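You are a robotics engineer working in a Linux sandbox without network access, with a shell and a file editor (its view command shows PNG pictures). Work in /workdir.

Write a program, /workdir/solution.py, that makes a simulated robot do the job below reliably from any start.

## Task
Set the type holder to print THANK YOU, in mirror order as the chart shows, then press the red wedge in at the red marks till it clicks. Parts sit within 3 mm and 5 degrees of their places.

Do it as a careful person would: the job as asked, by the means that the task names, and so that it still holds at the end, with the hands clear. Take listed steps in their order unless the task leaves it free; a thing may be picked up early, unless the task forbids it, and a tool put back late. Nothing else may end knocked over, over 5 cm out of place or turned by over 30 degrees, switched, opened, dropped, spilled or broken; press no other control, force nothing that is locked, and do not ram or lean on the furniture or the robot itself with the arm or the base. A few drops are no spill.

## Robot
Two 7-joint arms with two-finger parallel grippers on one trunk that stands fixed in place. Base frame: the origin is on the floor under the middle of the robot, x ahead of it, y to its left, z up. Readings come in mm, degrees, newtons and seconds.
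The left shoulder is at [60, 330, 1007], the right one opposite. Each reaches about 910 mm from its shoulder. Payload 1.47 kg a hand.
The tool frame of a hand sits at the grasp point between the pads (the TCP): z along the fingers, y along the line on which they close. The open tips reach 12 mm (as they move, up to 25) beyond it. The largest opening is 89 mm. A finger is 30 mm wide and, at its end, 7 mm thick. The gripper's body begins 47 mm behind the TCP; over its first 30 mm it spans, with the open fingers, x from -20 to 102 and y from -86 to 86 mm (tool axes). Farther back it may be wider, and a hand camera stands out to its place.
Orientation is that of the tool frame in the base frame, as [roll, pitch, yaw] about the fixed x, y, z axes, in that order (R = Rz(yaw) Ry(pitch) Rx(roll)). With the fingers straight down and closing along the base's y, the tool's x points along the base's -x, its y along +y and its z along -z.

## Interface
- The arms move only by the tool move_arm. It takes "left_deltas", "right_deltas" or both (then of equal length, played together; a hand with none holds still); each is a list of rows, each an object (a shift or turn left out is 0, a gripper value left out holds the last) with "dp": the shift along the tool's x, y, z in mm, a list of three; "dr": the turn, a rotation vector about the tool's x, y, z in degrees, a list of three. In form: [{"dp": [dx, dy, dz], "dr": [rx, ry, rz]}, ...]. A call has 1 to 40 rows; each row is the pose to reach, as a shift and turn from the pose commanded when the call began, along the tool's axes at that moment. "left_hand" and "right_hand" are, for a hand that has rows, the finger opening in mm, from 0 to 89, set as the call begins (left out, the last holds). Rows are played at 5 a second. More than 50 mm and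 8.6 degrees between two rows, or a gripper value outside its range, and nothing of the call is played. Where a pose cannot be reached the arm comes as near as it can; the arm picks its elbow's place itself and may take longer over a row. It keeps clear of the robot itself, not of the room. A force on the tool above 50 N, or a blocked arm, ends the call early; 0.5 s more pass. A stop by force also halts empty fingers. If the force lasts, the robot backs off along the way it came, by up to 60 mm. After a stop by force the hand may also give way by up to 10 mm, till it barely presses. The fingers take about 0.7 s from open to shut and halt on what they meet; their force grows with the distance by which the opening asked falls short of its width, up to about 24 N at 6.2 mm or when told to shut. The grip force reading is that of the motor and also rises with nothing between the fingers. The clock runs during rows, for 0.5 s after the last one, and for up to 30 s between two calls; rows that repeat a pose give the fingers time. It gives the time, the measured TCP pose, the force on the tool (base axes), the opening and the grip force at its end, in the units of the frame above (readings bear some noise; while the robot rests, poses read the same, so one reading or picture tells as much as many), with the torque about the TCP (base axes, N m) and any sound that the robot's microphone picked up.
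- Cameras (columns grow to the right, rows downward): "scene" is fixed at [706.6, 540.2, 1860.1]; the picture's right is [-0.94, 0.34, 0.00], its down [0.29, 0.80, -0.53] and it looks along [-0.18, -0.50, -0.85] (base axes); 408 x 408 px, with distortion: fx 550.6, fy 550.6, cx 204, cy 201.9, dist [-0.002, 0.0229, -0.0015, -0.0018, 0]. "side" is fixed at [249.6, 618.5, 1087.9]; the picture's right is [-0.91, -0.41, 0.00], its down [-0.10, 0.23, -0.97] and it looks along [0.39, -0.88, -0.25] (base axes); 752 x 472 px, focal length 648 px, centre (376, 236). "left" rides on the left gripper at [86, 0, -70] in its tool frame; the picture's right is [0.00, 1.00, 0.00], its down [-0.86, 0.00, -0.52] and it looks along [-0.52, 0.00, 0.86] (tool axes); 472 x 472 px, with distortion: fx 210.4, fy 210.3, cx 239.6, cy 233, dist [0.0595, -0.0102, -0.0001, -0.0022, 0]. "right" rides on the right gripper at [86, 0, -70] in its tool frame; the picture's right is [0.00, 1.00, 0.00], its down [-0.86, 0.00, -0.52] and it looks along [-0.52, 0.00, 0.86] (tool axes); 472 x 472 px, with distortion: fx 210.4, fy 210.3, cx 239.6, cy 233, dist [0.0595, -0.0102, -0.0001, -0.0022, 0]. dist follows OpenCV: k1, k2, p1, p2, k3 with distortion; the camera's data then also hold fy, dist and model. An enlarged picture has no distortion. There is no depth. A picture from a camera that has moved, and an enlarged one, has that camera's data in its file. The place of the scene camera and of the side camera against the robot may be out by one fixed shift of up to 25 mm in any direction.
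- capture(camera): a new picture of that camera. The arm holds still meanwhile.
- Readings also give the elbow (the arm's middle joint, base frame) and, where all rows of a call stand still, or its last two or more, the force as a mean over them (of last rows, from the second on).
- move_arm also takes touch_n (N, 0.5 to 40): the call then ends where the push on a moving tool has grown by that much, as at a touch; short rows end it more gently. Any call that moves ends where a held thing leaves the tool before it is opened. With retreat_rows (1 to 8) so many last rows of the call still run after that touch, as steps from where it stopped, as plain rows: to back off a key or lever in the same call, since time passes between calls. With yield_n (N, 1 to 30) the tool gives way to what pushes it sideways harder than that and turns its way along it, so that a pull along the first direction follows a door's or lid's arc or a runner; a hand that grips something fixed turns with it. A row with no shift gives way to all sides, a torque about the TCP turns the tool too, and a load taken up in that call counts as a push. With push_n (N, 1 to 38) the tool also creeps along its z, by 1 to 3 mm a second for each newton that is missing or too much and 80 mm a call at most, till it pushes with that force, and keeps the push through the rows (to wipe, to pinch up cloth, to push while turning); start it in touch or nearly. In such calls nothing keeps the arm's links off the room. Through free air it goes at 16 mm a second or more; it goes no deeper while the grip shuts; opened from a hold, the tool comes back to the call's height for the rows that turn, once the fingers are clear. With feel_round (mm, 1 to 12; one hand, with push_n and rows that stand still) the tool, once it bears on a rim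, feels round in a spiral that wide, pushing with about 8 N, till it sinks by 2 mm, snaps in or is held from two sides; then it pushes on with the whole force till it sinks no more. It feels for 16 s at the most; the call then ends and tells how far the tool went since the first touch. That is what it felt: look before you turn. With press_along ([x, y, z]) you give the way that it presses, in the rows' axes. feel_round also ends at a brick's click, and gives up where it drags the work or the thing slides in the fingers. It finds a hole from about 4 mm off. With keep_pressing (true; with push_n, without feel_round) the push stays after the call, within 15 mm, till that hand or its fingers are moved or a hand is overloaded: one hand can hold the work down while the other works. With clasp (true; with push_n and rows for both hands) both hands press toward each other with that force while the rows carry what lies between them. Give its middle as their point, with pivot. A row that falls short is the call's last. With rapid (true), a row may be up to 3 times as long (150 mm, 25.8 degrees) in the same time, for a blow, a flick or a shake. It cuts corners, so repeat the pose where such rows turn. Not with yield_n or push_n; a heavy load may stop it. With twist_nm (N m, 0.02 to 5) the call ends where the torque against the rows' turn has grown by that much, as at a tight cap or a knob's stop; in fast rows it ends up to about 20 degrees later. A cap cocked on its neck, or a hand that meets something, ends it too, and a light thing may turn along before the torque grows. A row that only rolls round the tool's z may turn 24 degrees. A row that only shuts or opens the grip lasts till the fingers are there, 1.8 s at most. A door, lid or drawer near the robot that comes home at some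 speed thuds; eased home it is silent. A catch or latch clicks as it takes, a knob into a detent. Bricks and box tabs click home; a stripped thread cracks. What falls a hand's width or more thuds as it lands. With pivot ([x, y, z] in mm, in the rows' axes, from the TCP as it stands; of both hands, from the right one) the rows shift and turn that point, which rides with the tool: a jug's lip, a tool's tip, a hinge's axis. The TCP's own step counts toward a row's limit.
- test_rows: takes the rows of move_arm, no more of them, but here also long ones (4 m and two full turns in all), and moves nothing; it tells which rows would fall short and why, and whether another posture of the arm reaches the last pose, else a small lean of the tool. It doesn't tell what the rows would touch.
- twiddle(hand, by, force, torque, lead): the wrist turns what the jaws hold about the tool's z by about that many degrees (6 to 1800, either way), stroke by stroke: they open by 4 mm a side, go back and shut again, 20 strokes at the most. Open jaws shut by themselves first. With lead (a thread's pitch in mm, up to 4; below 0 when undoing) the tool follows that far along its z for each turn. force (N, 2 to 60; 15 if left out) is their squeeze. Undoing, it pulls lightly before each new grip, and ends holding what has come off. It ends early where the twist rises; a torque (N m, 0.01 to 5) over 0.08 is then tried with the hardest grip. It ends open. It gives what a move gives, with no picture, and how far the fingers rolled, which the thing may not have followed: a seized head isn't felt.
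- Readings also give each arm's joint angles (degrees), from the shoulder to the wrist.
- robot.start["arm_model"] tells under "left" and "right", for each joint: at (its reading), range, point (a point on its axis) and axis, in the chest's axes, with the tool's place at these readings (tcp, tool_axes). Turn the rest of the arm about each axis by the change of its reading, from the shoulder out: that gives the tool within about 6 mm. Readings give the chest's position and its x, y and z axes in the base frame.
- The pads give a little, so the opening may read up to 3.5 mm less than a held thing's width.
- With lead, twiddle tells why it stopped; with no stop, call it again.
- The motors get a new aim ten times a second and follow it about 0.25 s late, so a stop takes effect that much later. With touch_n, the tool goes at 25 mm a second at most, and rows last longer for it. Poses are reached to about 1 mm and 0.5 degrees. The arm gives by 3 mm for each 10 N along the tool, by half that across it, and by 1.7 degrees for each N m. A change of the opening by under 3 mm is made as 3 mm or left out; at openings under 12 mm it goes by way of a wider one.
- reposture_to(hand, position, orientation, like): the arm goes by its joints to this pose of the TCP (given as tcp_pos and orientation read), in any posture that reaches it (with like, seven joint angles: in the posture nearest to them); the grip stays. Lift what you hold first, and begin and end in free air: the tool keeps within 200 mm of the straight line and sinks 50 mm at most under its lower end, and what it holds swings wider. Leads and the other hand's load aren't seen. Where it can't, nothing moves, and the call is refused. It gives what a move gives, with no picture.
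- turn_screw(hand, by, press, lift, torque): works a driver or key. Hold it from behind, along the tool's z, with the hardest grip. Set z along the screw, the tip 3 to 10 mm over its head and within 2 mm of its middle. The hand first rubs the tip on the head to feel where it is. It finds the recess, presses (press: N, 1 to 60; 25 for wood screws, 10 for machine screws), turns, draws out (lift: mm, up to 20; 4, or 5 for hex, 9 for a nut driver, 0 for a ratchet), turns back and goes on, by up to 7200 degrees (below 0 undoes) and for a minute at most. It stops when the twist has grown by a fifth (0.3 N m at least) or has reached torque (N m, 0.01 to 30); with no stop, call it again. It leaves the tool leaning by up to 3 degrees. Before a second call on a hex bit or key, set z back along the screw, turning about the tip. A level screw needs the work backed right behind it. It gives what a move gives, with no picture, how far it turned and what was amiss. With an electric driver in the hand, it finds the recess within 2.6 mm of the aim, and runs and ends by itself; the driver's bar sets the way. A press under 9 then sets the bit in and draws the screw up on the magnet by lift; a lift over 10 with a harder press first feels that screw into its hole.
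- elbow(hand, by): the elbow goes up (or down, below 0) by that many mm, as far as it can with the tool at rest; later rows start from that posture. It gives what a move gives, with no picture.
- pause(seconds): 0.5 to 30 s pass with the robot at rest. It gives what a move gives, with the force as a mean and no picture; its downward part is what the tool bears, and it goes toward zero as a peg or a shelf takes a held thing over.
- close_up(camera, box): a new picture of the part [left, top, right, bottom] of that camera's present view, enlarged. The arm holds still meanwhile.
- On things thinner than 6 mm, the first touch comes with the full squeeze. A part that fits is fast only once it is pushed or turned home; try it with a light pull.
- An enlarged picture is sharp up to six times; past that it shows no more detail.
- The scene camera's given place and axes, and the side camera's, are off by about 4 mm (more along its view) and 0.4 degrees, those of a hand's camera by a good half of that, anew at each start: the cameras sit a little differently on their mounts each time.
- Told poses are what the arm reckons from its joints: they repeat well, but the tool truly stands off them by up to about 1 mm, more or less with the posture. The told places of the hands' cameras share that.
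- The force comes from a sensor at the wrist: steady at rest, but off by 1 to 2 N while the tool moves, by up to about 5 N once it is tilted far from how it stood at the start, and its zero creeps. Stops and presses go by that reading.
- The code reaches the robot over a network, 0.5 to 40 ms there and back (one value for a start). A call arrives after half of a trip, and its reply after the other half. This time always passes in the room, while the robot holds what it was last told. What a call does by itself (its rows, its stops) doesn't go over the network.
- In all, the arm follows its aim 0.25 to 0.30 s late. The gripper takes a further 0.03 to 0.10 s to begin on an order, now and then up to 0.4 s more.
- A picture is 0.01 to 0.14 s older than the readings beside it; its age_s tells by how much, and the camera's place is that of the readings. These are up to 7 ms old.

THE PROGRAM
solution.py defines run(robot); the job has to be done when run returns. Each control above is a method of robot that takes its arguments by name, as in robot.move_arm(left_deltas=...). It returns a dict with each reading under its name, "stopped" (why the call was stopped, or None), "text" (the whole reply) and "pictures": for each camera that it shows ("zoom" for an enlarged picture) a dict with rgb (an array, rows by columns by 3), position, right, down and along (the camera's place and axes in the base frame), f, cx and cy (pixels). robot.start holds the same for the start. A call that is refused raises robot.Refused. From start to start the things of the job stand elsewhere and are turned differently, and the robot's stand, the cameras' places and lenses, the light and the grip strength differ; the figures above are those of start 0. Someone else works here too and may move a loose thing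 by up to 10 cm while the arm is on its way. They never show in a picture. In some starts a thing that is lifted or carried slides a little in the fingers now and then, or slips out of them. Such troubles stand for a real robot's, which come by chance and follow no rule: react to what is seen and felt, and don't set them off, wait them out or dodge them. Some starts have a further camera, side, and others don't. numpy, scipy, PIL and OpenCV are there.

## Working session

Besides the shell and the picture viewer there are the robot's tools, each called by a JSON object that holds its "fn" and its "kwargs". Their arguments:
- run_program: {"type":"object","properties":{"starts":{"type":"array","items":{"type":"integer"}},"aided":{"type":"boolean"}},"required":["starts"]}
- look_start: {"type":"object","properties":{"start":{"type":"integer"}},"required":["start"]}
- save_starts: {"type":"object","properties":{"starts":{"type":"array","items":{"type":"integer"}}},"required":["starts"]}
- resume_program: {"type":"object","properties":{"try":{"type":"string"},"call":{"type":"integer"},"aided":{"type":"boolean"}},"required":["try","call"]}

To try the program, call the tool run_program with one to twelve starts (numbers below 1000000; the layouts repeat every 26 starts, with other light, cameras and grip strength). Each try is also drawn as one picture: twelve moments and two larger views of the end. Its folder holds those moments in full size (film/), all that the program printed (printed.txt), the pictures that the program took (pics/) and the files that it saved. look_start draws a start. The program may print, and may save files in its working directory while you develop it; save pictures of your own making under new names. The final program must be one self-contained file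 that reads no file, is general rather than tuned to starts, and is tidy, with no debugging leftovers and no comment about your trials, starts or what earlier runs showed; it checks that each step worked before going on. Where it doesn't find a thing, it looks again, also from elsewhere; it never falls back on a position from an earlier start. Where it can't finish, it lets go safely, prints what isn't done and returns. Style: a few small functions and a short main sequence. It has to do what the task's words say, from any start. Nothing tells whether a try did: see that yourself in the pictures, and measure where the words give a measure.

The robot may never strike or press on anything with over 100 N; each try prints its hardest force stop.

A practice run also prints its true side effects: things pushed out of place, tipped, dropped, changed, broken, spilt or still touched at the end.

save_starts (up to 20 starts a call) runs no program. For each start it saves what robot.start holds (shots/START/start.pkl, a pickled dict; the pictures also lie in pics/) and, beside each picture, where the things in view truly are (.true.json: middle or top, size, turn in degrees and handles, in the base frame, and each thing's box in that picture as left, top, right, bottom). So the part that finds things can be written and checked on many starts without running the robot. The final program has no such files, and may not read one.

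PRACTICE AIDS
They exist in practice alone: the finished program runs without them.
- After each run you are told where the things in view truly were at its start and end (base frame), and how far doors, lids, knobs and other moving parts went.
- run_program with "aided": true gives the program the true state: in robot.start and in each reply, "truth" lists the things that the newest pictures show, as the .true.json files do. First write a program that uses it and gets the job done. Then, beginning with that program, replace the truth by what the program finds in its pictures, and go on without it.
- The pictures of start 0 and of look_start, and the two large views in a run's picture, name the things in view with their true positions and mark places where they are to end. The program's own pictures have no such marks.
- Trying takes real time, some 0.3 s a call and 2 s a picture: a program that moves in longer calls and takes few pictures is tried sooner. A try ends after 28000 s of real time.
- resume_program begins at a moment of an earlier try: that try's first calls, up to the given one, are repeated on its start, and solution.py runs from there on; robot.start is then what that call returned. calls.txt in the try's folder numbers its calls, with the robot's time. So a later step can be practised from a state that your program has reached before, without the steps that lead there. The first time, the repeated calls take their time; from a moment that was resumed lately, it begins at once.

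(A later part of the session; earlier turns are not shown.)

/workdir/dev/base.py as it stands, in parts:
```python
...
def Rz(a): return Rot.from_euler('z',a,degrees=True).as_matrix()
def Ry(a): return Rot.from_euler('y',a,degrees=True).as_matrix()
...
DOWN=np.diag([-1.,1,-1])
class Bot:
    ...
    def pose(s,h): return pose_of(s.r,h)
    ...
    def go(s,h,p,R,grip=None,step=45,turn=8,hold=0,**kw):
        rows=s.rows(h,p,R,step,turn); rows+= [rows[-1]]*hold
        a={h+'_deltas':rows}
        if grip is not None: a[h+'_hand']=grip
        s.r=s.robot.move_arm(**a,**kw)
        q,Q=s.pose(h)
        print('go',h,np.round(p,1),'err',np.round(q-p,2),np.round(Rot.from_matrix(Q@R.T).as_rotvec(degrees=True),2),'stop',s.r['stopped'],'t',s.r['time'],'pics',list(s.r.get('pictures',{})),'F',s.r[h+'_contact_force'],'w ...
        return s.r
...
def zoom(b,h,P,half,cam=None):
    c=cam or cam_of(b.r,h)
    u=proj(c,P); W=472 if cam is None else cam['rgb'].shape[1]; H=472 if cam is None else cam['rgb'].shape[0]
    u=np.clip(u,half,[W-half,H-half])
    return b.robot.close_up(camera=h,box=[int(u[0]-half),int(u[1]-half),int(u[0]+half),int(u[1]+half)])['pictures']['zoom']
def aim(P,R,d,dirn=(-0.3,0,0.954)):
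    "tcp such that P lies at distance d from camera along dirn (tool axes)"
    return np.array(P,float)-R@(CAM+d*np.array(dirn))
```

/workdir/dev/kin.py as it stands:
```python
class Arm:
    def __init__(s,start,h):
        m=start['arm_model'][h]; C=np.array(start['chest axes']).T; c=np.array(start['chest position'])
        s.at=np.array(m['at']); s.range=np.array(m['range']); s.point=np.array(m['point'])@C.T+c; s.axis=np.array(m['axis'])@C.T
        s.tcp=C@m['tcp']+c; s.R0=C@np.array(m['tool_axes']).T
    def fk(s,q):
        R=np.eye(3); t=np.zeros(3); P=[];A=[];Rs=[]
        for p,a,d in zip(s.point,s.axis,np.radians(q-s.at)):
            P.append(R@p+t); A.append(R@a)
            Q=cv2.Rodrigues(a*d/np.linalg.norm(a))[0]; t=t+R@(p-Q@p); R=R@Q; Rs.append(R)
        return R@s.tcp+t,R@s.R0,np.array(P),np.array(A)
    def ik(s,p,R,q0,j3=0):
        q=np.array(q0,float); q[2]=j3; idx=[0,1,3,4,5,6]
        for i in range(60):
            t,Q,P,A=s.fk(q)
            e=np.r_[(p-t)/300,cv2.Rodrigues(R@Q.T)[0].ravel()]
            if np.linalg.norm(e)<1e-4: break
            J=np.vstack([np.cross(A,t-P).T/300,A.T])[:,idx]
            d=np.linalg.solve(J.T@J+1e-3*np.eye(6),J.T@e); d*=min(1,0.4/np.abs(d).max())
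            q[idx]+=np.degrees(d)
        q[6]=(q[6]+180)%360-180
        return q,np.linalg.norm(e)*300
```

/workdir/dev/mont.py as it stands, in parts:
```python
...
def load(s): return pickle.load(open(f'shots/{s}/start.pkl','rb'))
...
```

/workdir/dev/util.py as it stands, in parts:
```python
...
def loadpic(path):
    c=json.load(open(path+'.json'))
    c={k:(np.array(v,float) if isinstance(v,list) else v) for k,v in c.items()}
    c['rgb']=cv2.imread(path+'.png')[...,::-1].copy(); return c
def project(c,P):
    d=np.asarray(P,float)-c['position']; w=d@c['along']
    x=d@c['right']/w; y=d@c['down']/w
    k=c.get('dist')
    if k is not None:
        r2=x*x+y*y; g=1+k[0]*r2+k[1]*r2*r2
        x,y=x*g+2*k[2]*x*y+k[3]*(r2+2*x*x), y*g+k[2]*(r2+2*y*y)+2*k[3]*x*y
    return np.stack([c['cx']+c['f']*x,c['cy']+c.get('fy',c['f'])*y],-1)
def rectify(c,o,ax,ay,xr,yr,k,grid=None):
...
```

View /workdir/v/a.png

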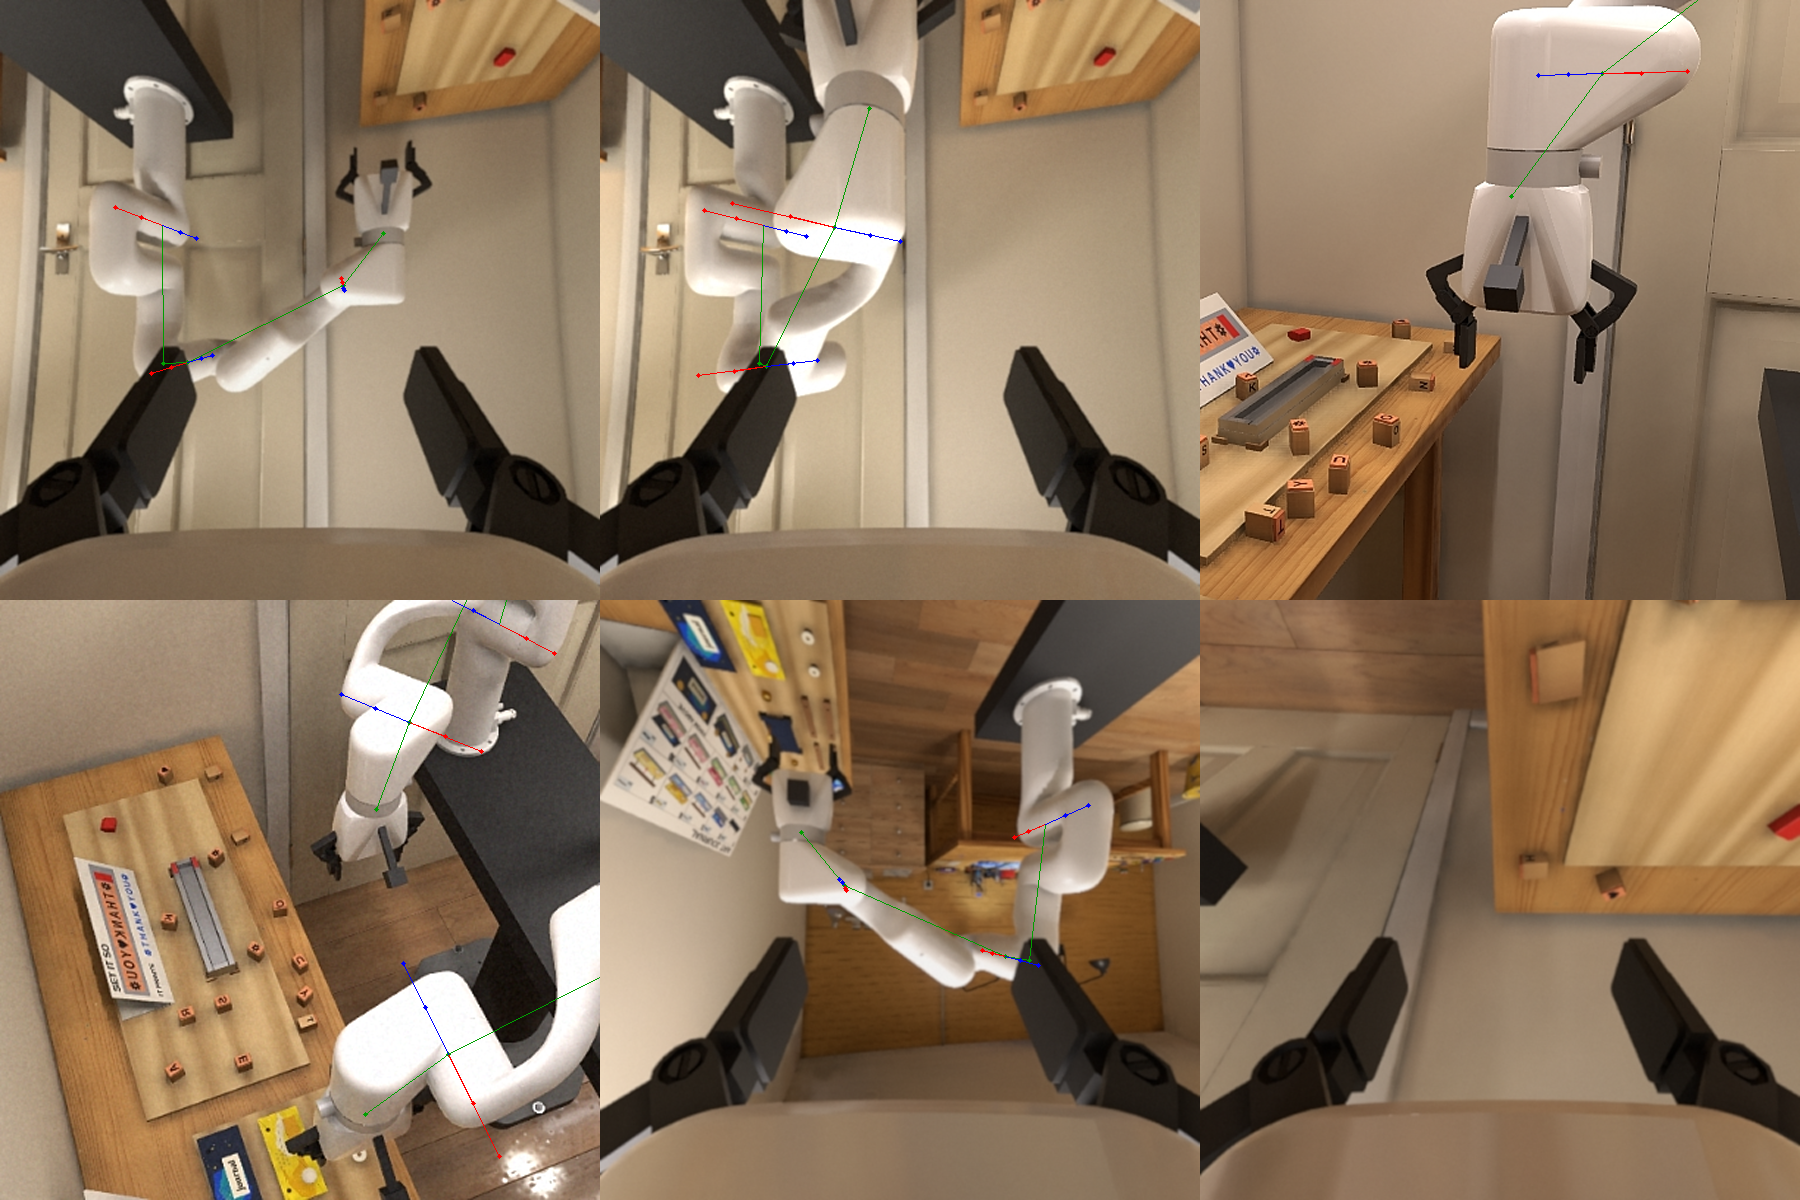

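```bash
cd /workdir; cat > /tmp/t.py <<'E'
exec(open('dev/util.py').read())
import glob
out=pickle.load(open('runs/007_start0/arm.pkl','rb'))
views=[out[0][2],out[5][2],out[6][2],out[7][2],loadpic('runs/006_start0/pics/'+sorted(glob.glob('runs/006_start0/pics/*right.png'))[-1].split('/')[-1][:-4]),loadpic('runs/006_start0/pics/'+sorted(glob.glob('runs/006_start0/pics/*right.png'))[-2].split('/')[-1][:-4])]
for v in views: print(v['position'])
rows=[]
for y in (-470,-490,-510):
    ims=[rectify(v,[0,y,0],[1,0,0],[0,0,-1],(200,1000),(-1000,-650),0.75,100) for v in (views[0],views[1],views[3])]
    rows.append(np.hstack(ims))
ims=[rectify(v,[0,0,740],[1,0,0],[0,-1,0],(400,1000),(250,550),1,50) for v in (views[0],views[1],views[2])]
rows.append(np.hstack(ims))
ims=[rectify(v,[0,0,0],[1,0,0],[0,-1,0],(100,700),(300,600),1,50) for v in (views[2],views[3],views[4])]
rows.append(np.hstack(ims))
cv2.imwrite('v/a.png',np.vstack(rows))
E
python3 /tmp/t.py
```

```text
[ 457.3  185.5 1200.7]
[ 700.5 -195.5  936.4]
[ 499.6 -195.   936.3]
[ 500.5  -95.7 1036. ]
[ 550.7 -163.9  969.9]
[ 699.6 -163.1  970.9]
```

View /workdir/v/a.png

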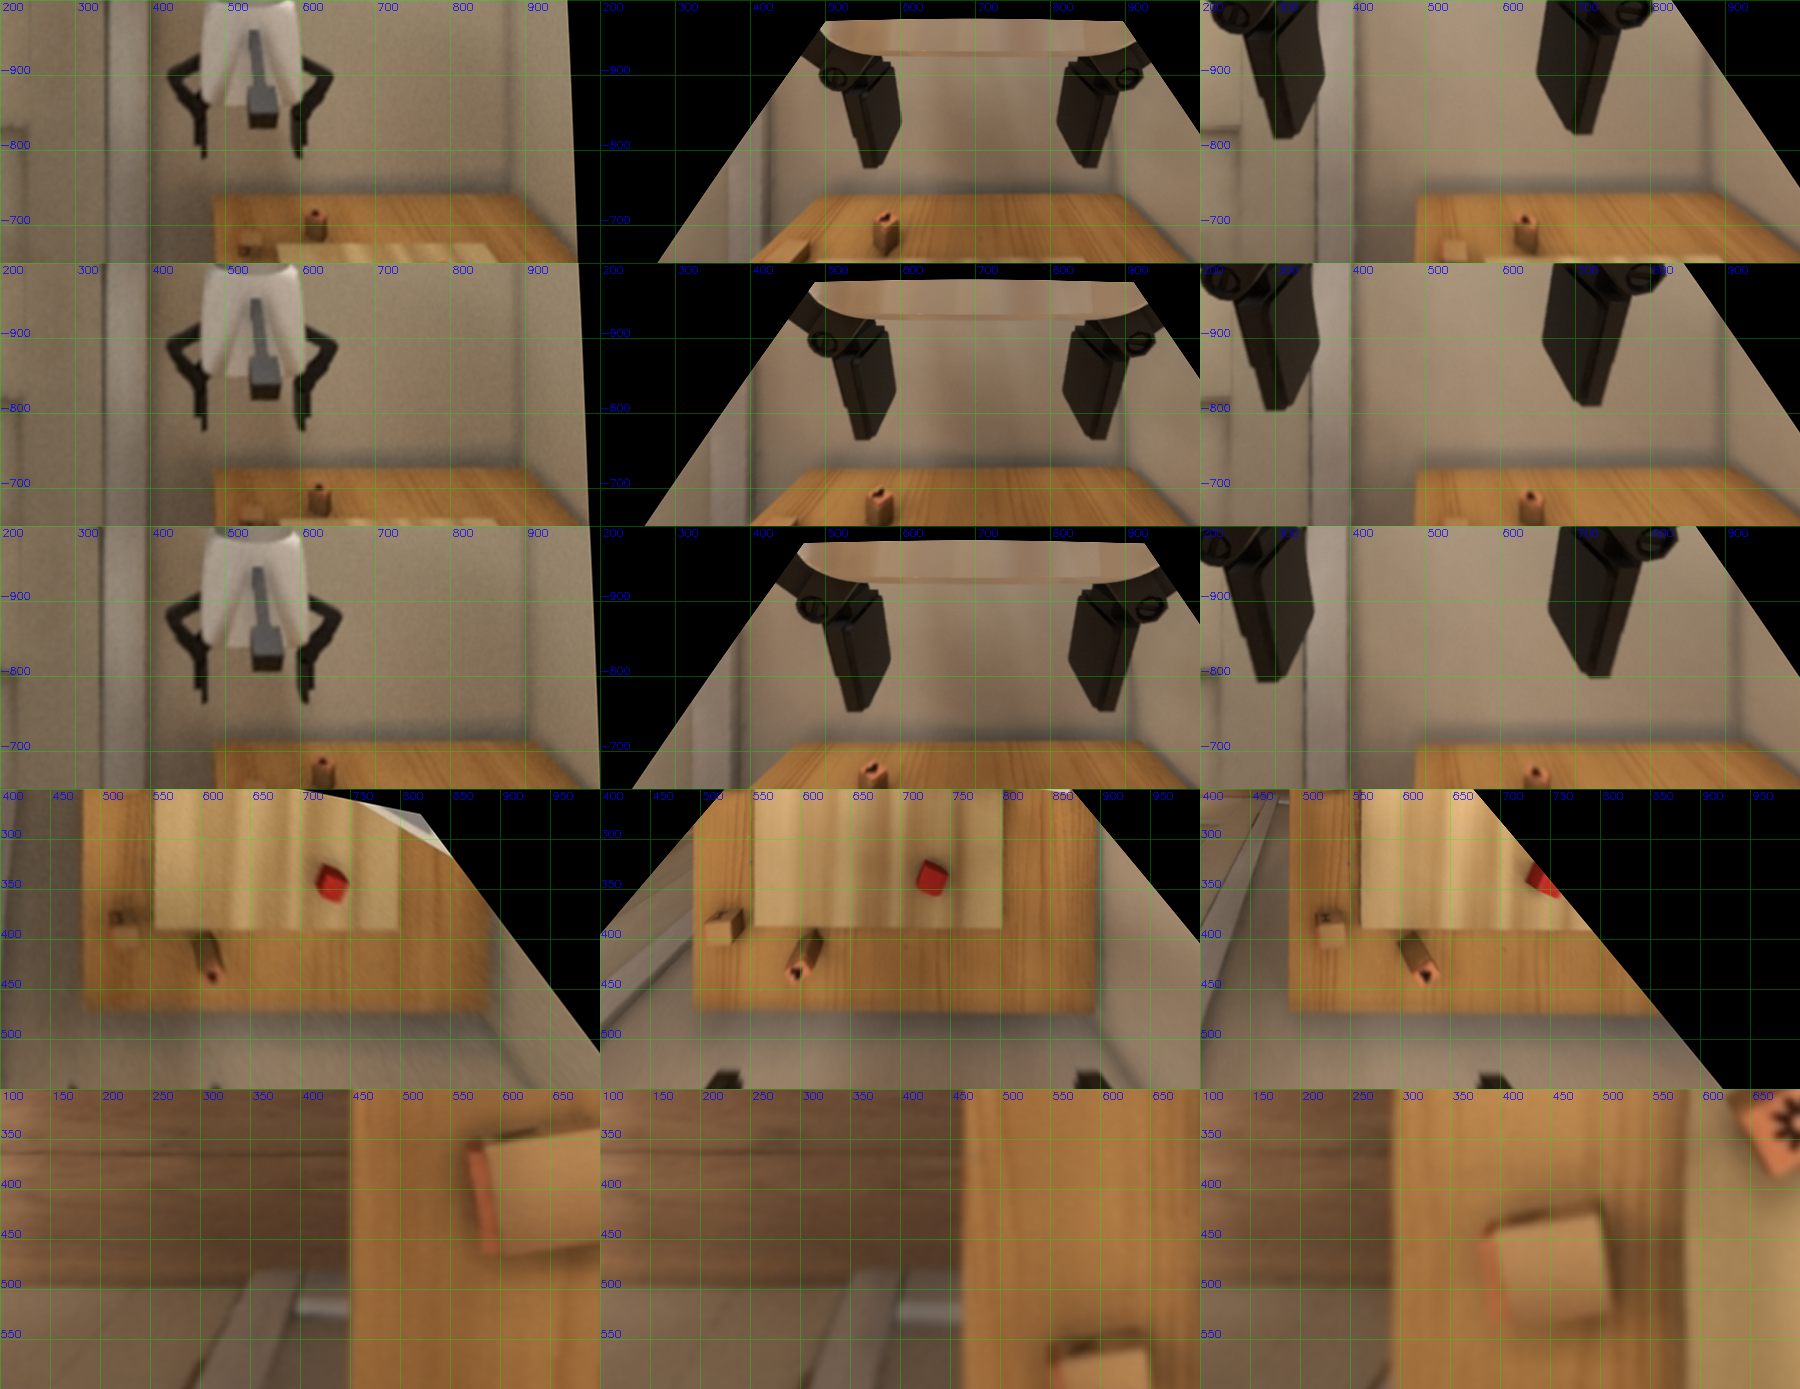

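```bash
cd /workdir; cat > dev/truth.py <<'E'
import json,glob,numpy as np
def start_truth(s):
    T={}
    for f in glob.glob(f'/workdir/shots/{s%26}/pics/*.true.json'):
        for t in json.load(open(f))['things']: T[(t['name'],tuple(t['centre']))]=t
    return list(T.values())
def holder_truth(s):
    T=start_truth(s); d={t['name']:t for t in T}
    if s%26==14: 
        w=min([t for t in T if t['name']=='cream washer'],key=lambda t:t['centre'][1]); a=np.radians(-135)
        X=np.array([np.cos(a),np.sin(a)]); Y=np.array([-X[1],X[0]])
        return np.array(w['centre'][:2])+365*X+89*Y,-135
    if 'type holder' in d: return np.array(d['type holder']['centre'][:2]),-90
    if 'letter s block' in d: return np.array(d['letter s block']['centre'][:2])-[15,156],-90
    return np.array(d['letter e block']['centre'][:2])-[15,252],-90
E
cat > /tmp/t.py <<'E'
exec(open('dev/util.py').read()); exec(open('dev/truth.py').read())
import time
def ortho(c,z,xs,ys):
    P=np.stack(np.broadcast_arrays(xs[None,:],ys[:,None],z),-1).astype(float)
    u=project(c,P).astype(np.float32)
    d=P-c['position']; cosv=(d@c['along'])/np.linalg.norm(d,axis=-1)
    u[cosv<0.5]=-10
    return cv2.remap(c['rgb'],u[...,0],u[...,1],cv2.INTER_LINEAR).astype(np.float32)
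xs=np.arange(100,1000,4.); ys=np.arange(-900,500,4.)
g=np.arange(-132,133,4.)
def kernels(a):
    X=g[None,:]*np.cos(a)+g[:,None]*np.sin(a); Y=-g[None,:]*np.sin(a)+g[:,None]*np.cos(a)
    top=(abs(X)<102)&(abs(Y)<19); mark=(X>82)&(X<102)&(abs(Y)>11)&(abs(Y)<22); rim=(abs(X)<128)&(abs(Y)<48)&~((abs(X)<112)&(abs(Y)<30))
    return [(m/m.sum()).astype(np.float32) for m in (top&~mark,rim,mark)]
K={a:kernels(np.radians(a)) for a in range(0,360,5)}
for s in range(26):
    st=pickle.load(open(f'shots/{s}/start.pkl','rb')); h,yaw=holder_truth(s); line=f'{s:2d} {h} '
    t0=time.time()
    for n in ('scene','left','right','side'):
        im=ortho(st['pictures'][n],773,xs,ys); L=np.log(im+4)
        warm=L[...,0]-L[...,2]; seen=im.max(-1)>45
        grey=(seen&(warm<0.4)).astype(np.float32); wood=(seen&(warm>0.5)).astype(np.float32); red=np.clip(L[...,0]-2*L[...,1]+L[...,2],0,0.6)/0.6*seen
        best=(0,)
        for a,(k1,k2,k3) in K.items():
            sc=cv2.filter2D(grey,-1,k1)*cv2.filter2D(wood,-1,k2)*(0.5+0.5*cv2.filter2D(red.astype(np.float32),-1,k3))
            i,j=np.unravel_index(sc.argmax(),sc.shape)
            if sc[i,j]>best[0]: best=(sc[i,j],xs[j],ys[i],a)
        line+=f'| {n[:2]} {best[0]:.2f} {best[1]-h[0]:4.0f} {best[2]-h[1]:4.0f} {(best[3]-yaw+180)%360-180:4d} '
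    print(line,round(time.time()-t0,1))
E
python3 /tmp/t.py
```

```text
 0 [ 631. -105.] | sc 0.90    1  -23    0 | le 0.84   -3   -3    0 | ri 0.69   -7    1    0 | si 0.78   -3  -35    0  2.4
 1 [ 681. -155.] | sc 0.88    3  -21    0 | le 0.58    3  651    0 | ri 0.39   -9   -1    0 | si 0.88   11  -17    0  2.4
 2 [ 631. -105.] | sc 0.87   -3   -3    0 | le 0.88   -3    1    0 | ri 0.59  -11   -7    5 | si 0.84    1    9    0  2.4
 3 [ 631. -155.] | sc 0.89  -11   -1    0 | le 0.83    1    3    0 | ri 0.59    1    7    0 | si 0.83   -7   11    0  2.4
 4 [ 631. -105.] | sc 0.82    5  -15    0 | le 0.77    1    1    0 | ri 0.78    1   -3    0 | si 0.66   41  -23    0  2.4
 5 [ 631. -205.] | sc 0.90   13  -19    0 | le 0.92    1    1    0 | ri 0.63   -3   -3    0 | si 0.89    9   -3    0  2.4
 6 [ 681. -105.] | sc 0.89    3   -7    0 | le 0.89   -1   -3    0 | ri 0.63   -1    1    0 | si 0.89   -1   -7    0  2.4
 7 [ 631. -155.] | sc 0.86    9   -9    0 | le 0.72    1    3    0 | ri 0.83   -3   -1    0 | si 0.74   13  -13    0  2.3
 8 [ 631. -105.] | sc 0.86    1    5    0 | le 0.62    1   -3    0 | ri 0.63   -3   -3    0 | si 0.56   13   13    0  2.3
 9 [ 631. -105.] | sc 0.84   -7   -3    0 | le 0.87    1    1    0 | ri 0.69   -7   -3    0 | si 0.74    1    5    0  2.3
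10 [ 681. -155.] | sc 0.90   -1  -13    0 | le 0.66   -5   -1    0 | ri 0.62   -5   -1    0 | si 0.65   27  -33    0  2.3
11 [ 631. -155.] | sc 0.90    5   -1    0 | le 0.73   -3    7    0 | ri 0.86   -3   -1    0 | si 0.88    9   15    0  2.4
12 [ 631. -155.] | sc 0.84   -7   -1    0 | le 0.86   -3   -5    0 | ri 0.76   -3   -1    0 | si 0.88    9    7    0  2.4
13 [ 631. -105.] | sc 0.81    9   -7    0 | le 0.73    1    1    0 | ri 0.61   -3   -3    0 | si 0.74    9   13    0  2.4
14 [ 442.84 -520.03] | sc 0.90   -7  -20    0 | le 0.37  533  648  135 | ri 0.81   -7    0    0 | si 0.88    9  -16    0  2.4
15 [ 631. -205.] | sc 0.89  -15  -11    0 | le 0.90   -3    9    0 | ri 0.42  -11   -3    5 | si 0.81    5  -11    0  2.4
16 [ 681. -105.] | sc 0.86   -1  -15    0 | le 0.40   -5    1    0 | ri 0.53   -1    1    0 | si 0.83   -9   -7    0  2.4Traceback (most recent call last):
  File "/tmp/t.py", line 17, in <module>
    st=pickle.load(open(f'shots/{s}/start.pkl','rb')); h,yaw=holder_truth(s); line=f'{s:2d} {h} '
                                                             ~~~~~~~~~~~~^^^
  File "<string>", line 15, in holder_truth
KeyError: 'letter e block'
```

```bash
cd /workdir; python3 - <<'E'
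s=open('dev/truth.py').read()
s=s.replace("    return np.array(d['letter e block']['centre'][:2])-[15,252],-90\n","""    if 'letter e block' in d: return np.array(d['letter e block']['centre'][:2])-[15,252],-90
    w=min([t for t in T if t['name']=='cream washer'],key=lambda t:t['centre'][1]); return np.array(w['centre'][:2])+[89,-365],-90
""")
open('dev/truth.py','w').write(s)
exec(s)
print([tuple(map(int,holder_truth(i)[0])) for i in range(26)])
E
cat > dev/e5.py <<'E'
def coarse(c):
    xs=np.arange(100,1000,4.); ys=np.arange(-900,500,4.); g=np.arange(-132,133,4.)
    P=np.stack(np.broadcast_arrays(xs[None,:],ys[:,None],773.),-1); d=P-c['position']; w=d@c['along']
    im=cv2.remap(c['rgb'],(c['cx']+c['f']*(d@c['right'])/w).astype(np.float32),(c['cy']+c['f']*(d@c['down'])/w).astype(np.float32),cv2.INTER_LINEAR).astype(np.float32)
    L=np.log(im+4); warm=L[...,0]-L[...,2]; seen=im.max(-1)>45
    maps=[(seen&(warm<0.4)).astype(np.float32),(seen&(warm>0.5)).astype(np.float32),(0.5+0.5*np.clip(L[...,0]-2*L[...,1]+L[...,2],0,0.6)/0.6*seen).astype(np.float32)]
    best=(0,)
    for A in range(0,360,5):
        a=np.radians(A); X=g[None,:]*np.cos(a)+g[:,None]*np.sin(a); Y=-g[None,:]*np.sin(a)+g[:,None]*np.cos(a)
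        top=(abs(X)<102)&(abs(Y)<19); mark=(X>82)&(X<102)&(abs(Y)>11)&(abs(Y)<22); rim=(abs(X)<128)&(abs(Y)<48)&~((abs(X)<112)&(abs(Y)<30))
        sc=np.prod([cv2.filter2D(m,-1,(k/k.sum()).astype(np.float32)) for m,k in zip(maps,(top&~mark,rim,mark))],0)
        i,j=np.unravel_index(sc.argmax(),sc.shape)
        if sc[i,j]>best[0]: best=(sc[i,j],xs[j],ys[i],A)
    return np.array([best[1],best[2],773.]),best[3]
def run(robot):
    b=Bot(robot); np.set_printoptions(precision=2,suppress=True,linewidth=150)
    arms={h:Arm(robot.start,h) for h in ('left','right')}
    def rp(h,p,R,j3=0):
        p=np.array(p,float)
        az=np.degrees(np.arctan2(p[1]-arms[h].point[0][1],p[0]-60))*arms[h].axis[0][2]
        q,e=arms[h].ik(p,R,[az,10,0,100,0,60,0],j3)
        try:
            b.r=robot.reposture_to(hand=h,position=list(map(float,p)),orientation=list(map(float,Rot.from_matrix(R).as_euler('xyz',degrees=True))),like=list(map(float,q)))
        except robot.Refused as ex:
            print('refused',ex); return
        if b.r['stopped']: print(b.r['stopped'])
    out=[]
    def snap(tag,h,box=None,P=None,half=0):
        if P is not None: pic=zoom(b,h,P,half)
        elif box: pic=robot.close_up(camera=h,box=box)['pictures']['zoom']
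        else: pic=robot.capture(camera=h)['pictures'][h]
        out.append(dict(tag=tag,h=h,pose=b.pose(h),w=b.r[h+'_grip_width'],pic=pic))
    H,A=coarse(robot.start['pictures']['scene']); RH=Rz(A)
    rp('left',[300,380,1050],Rz(-90)@DOWN)
    snap_scene=robot.capture(camera='scene')['pictures']['scene']; out.append(dict(tag='scene',pic=snap_scene))
    for yaw in (0,-90,-180,-240):
        R=Rz(A+yaw)@DOWN if yaw>-240 else Rz(A+50)@DOWN
        P=H+RH@[70,0,0]
        rp('right',aim(P,R,190,(-0.4,0,0.916)),R)
        b.r=robot.pause(seconds=0.5)
        snap('holder','right',P=P,half=70)
    R=Rz(A-90)@DOWN@Ry(-30); P=H+RH@[70,0,0]; rp('right',aim(P,R,260,(-0.4,0,0.916)),R); b.r=robot.pause(seconds=0.5); snap('holder','right',P=P,half=55)
    R=Rz(A)@DOWN; p=H+RH@[130,-40,80]
    rp('right',p,R)
    for w in (89,60,32,0):
        b.go('right',p,R,grip=w,hold=4)
        snap('finger','right',box=[120,140,360,380] if w>50 else [180,200,300,320])
    # motion test with exact tracking of the commanded pose
    rp('right',p,R); cmd=p.copy()
    for d,n,hold in (([0,0,-20],1,0),([0,0,0],1,2),([1,0,0],1,0),([1,0,0],1,0),([0,0.5,0],1,0),([0,0.5,0],1,2),([0,0,-10],10,0),([0,3,0],3,0),([0,0,30],1,0),([30,0,0],1,3),([0,0,-30],3,3),([0,0,0],1,3)):
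        rows=[dict(dp=list(map(float,R.T@np.array(d)*i/n))) for i in range(1,n+1)]; rows+=[rows[-1]]*hold
        b.r=robot.move_arm(right_deltas=rows); cmd=cmd+d
        e=b.pose('right')[0]-cmd; b.r=robot.pause(seconds=0.5)
        print(d,n,hold,'err',e,'later',b.pose('right')[0]-cmd,Rot.from_matrix(b.pose('right')[1]@R.T).as_rotvec(degrees=True))
    pickle.dump(out,open('cal.pkl','wb'))
E
cat dev/base.py dev/kin.py dev/e5.py > solution.py
```

```text
Traceback (most recent call last):
  File "<stdin>", line 7, in <module>
  File "<string>", line 16, in holder_truth
ValueError: min() iterable argument is empty
```

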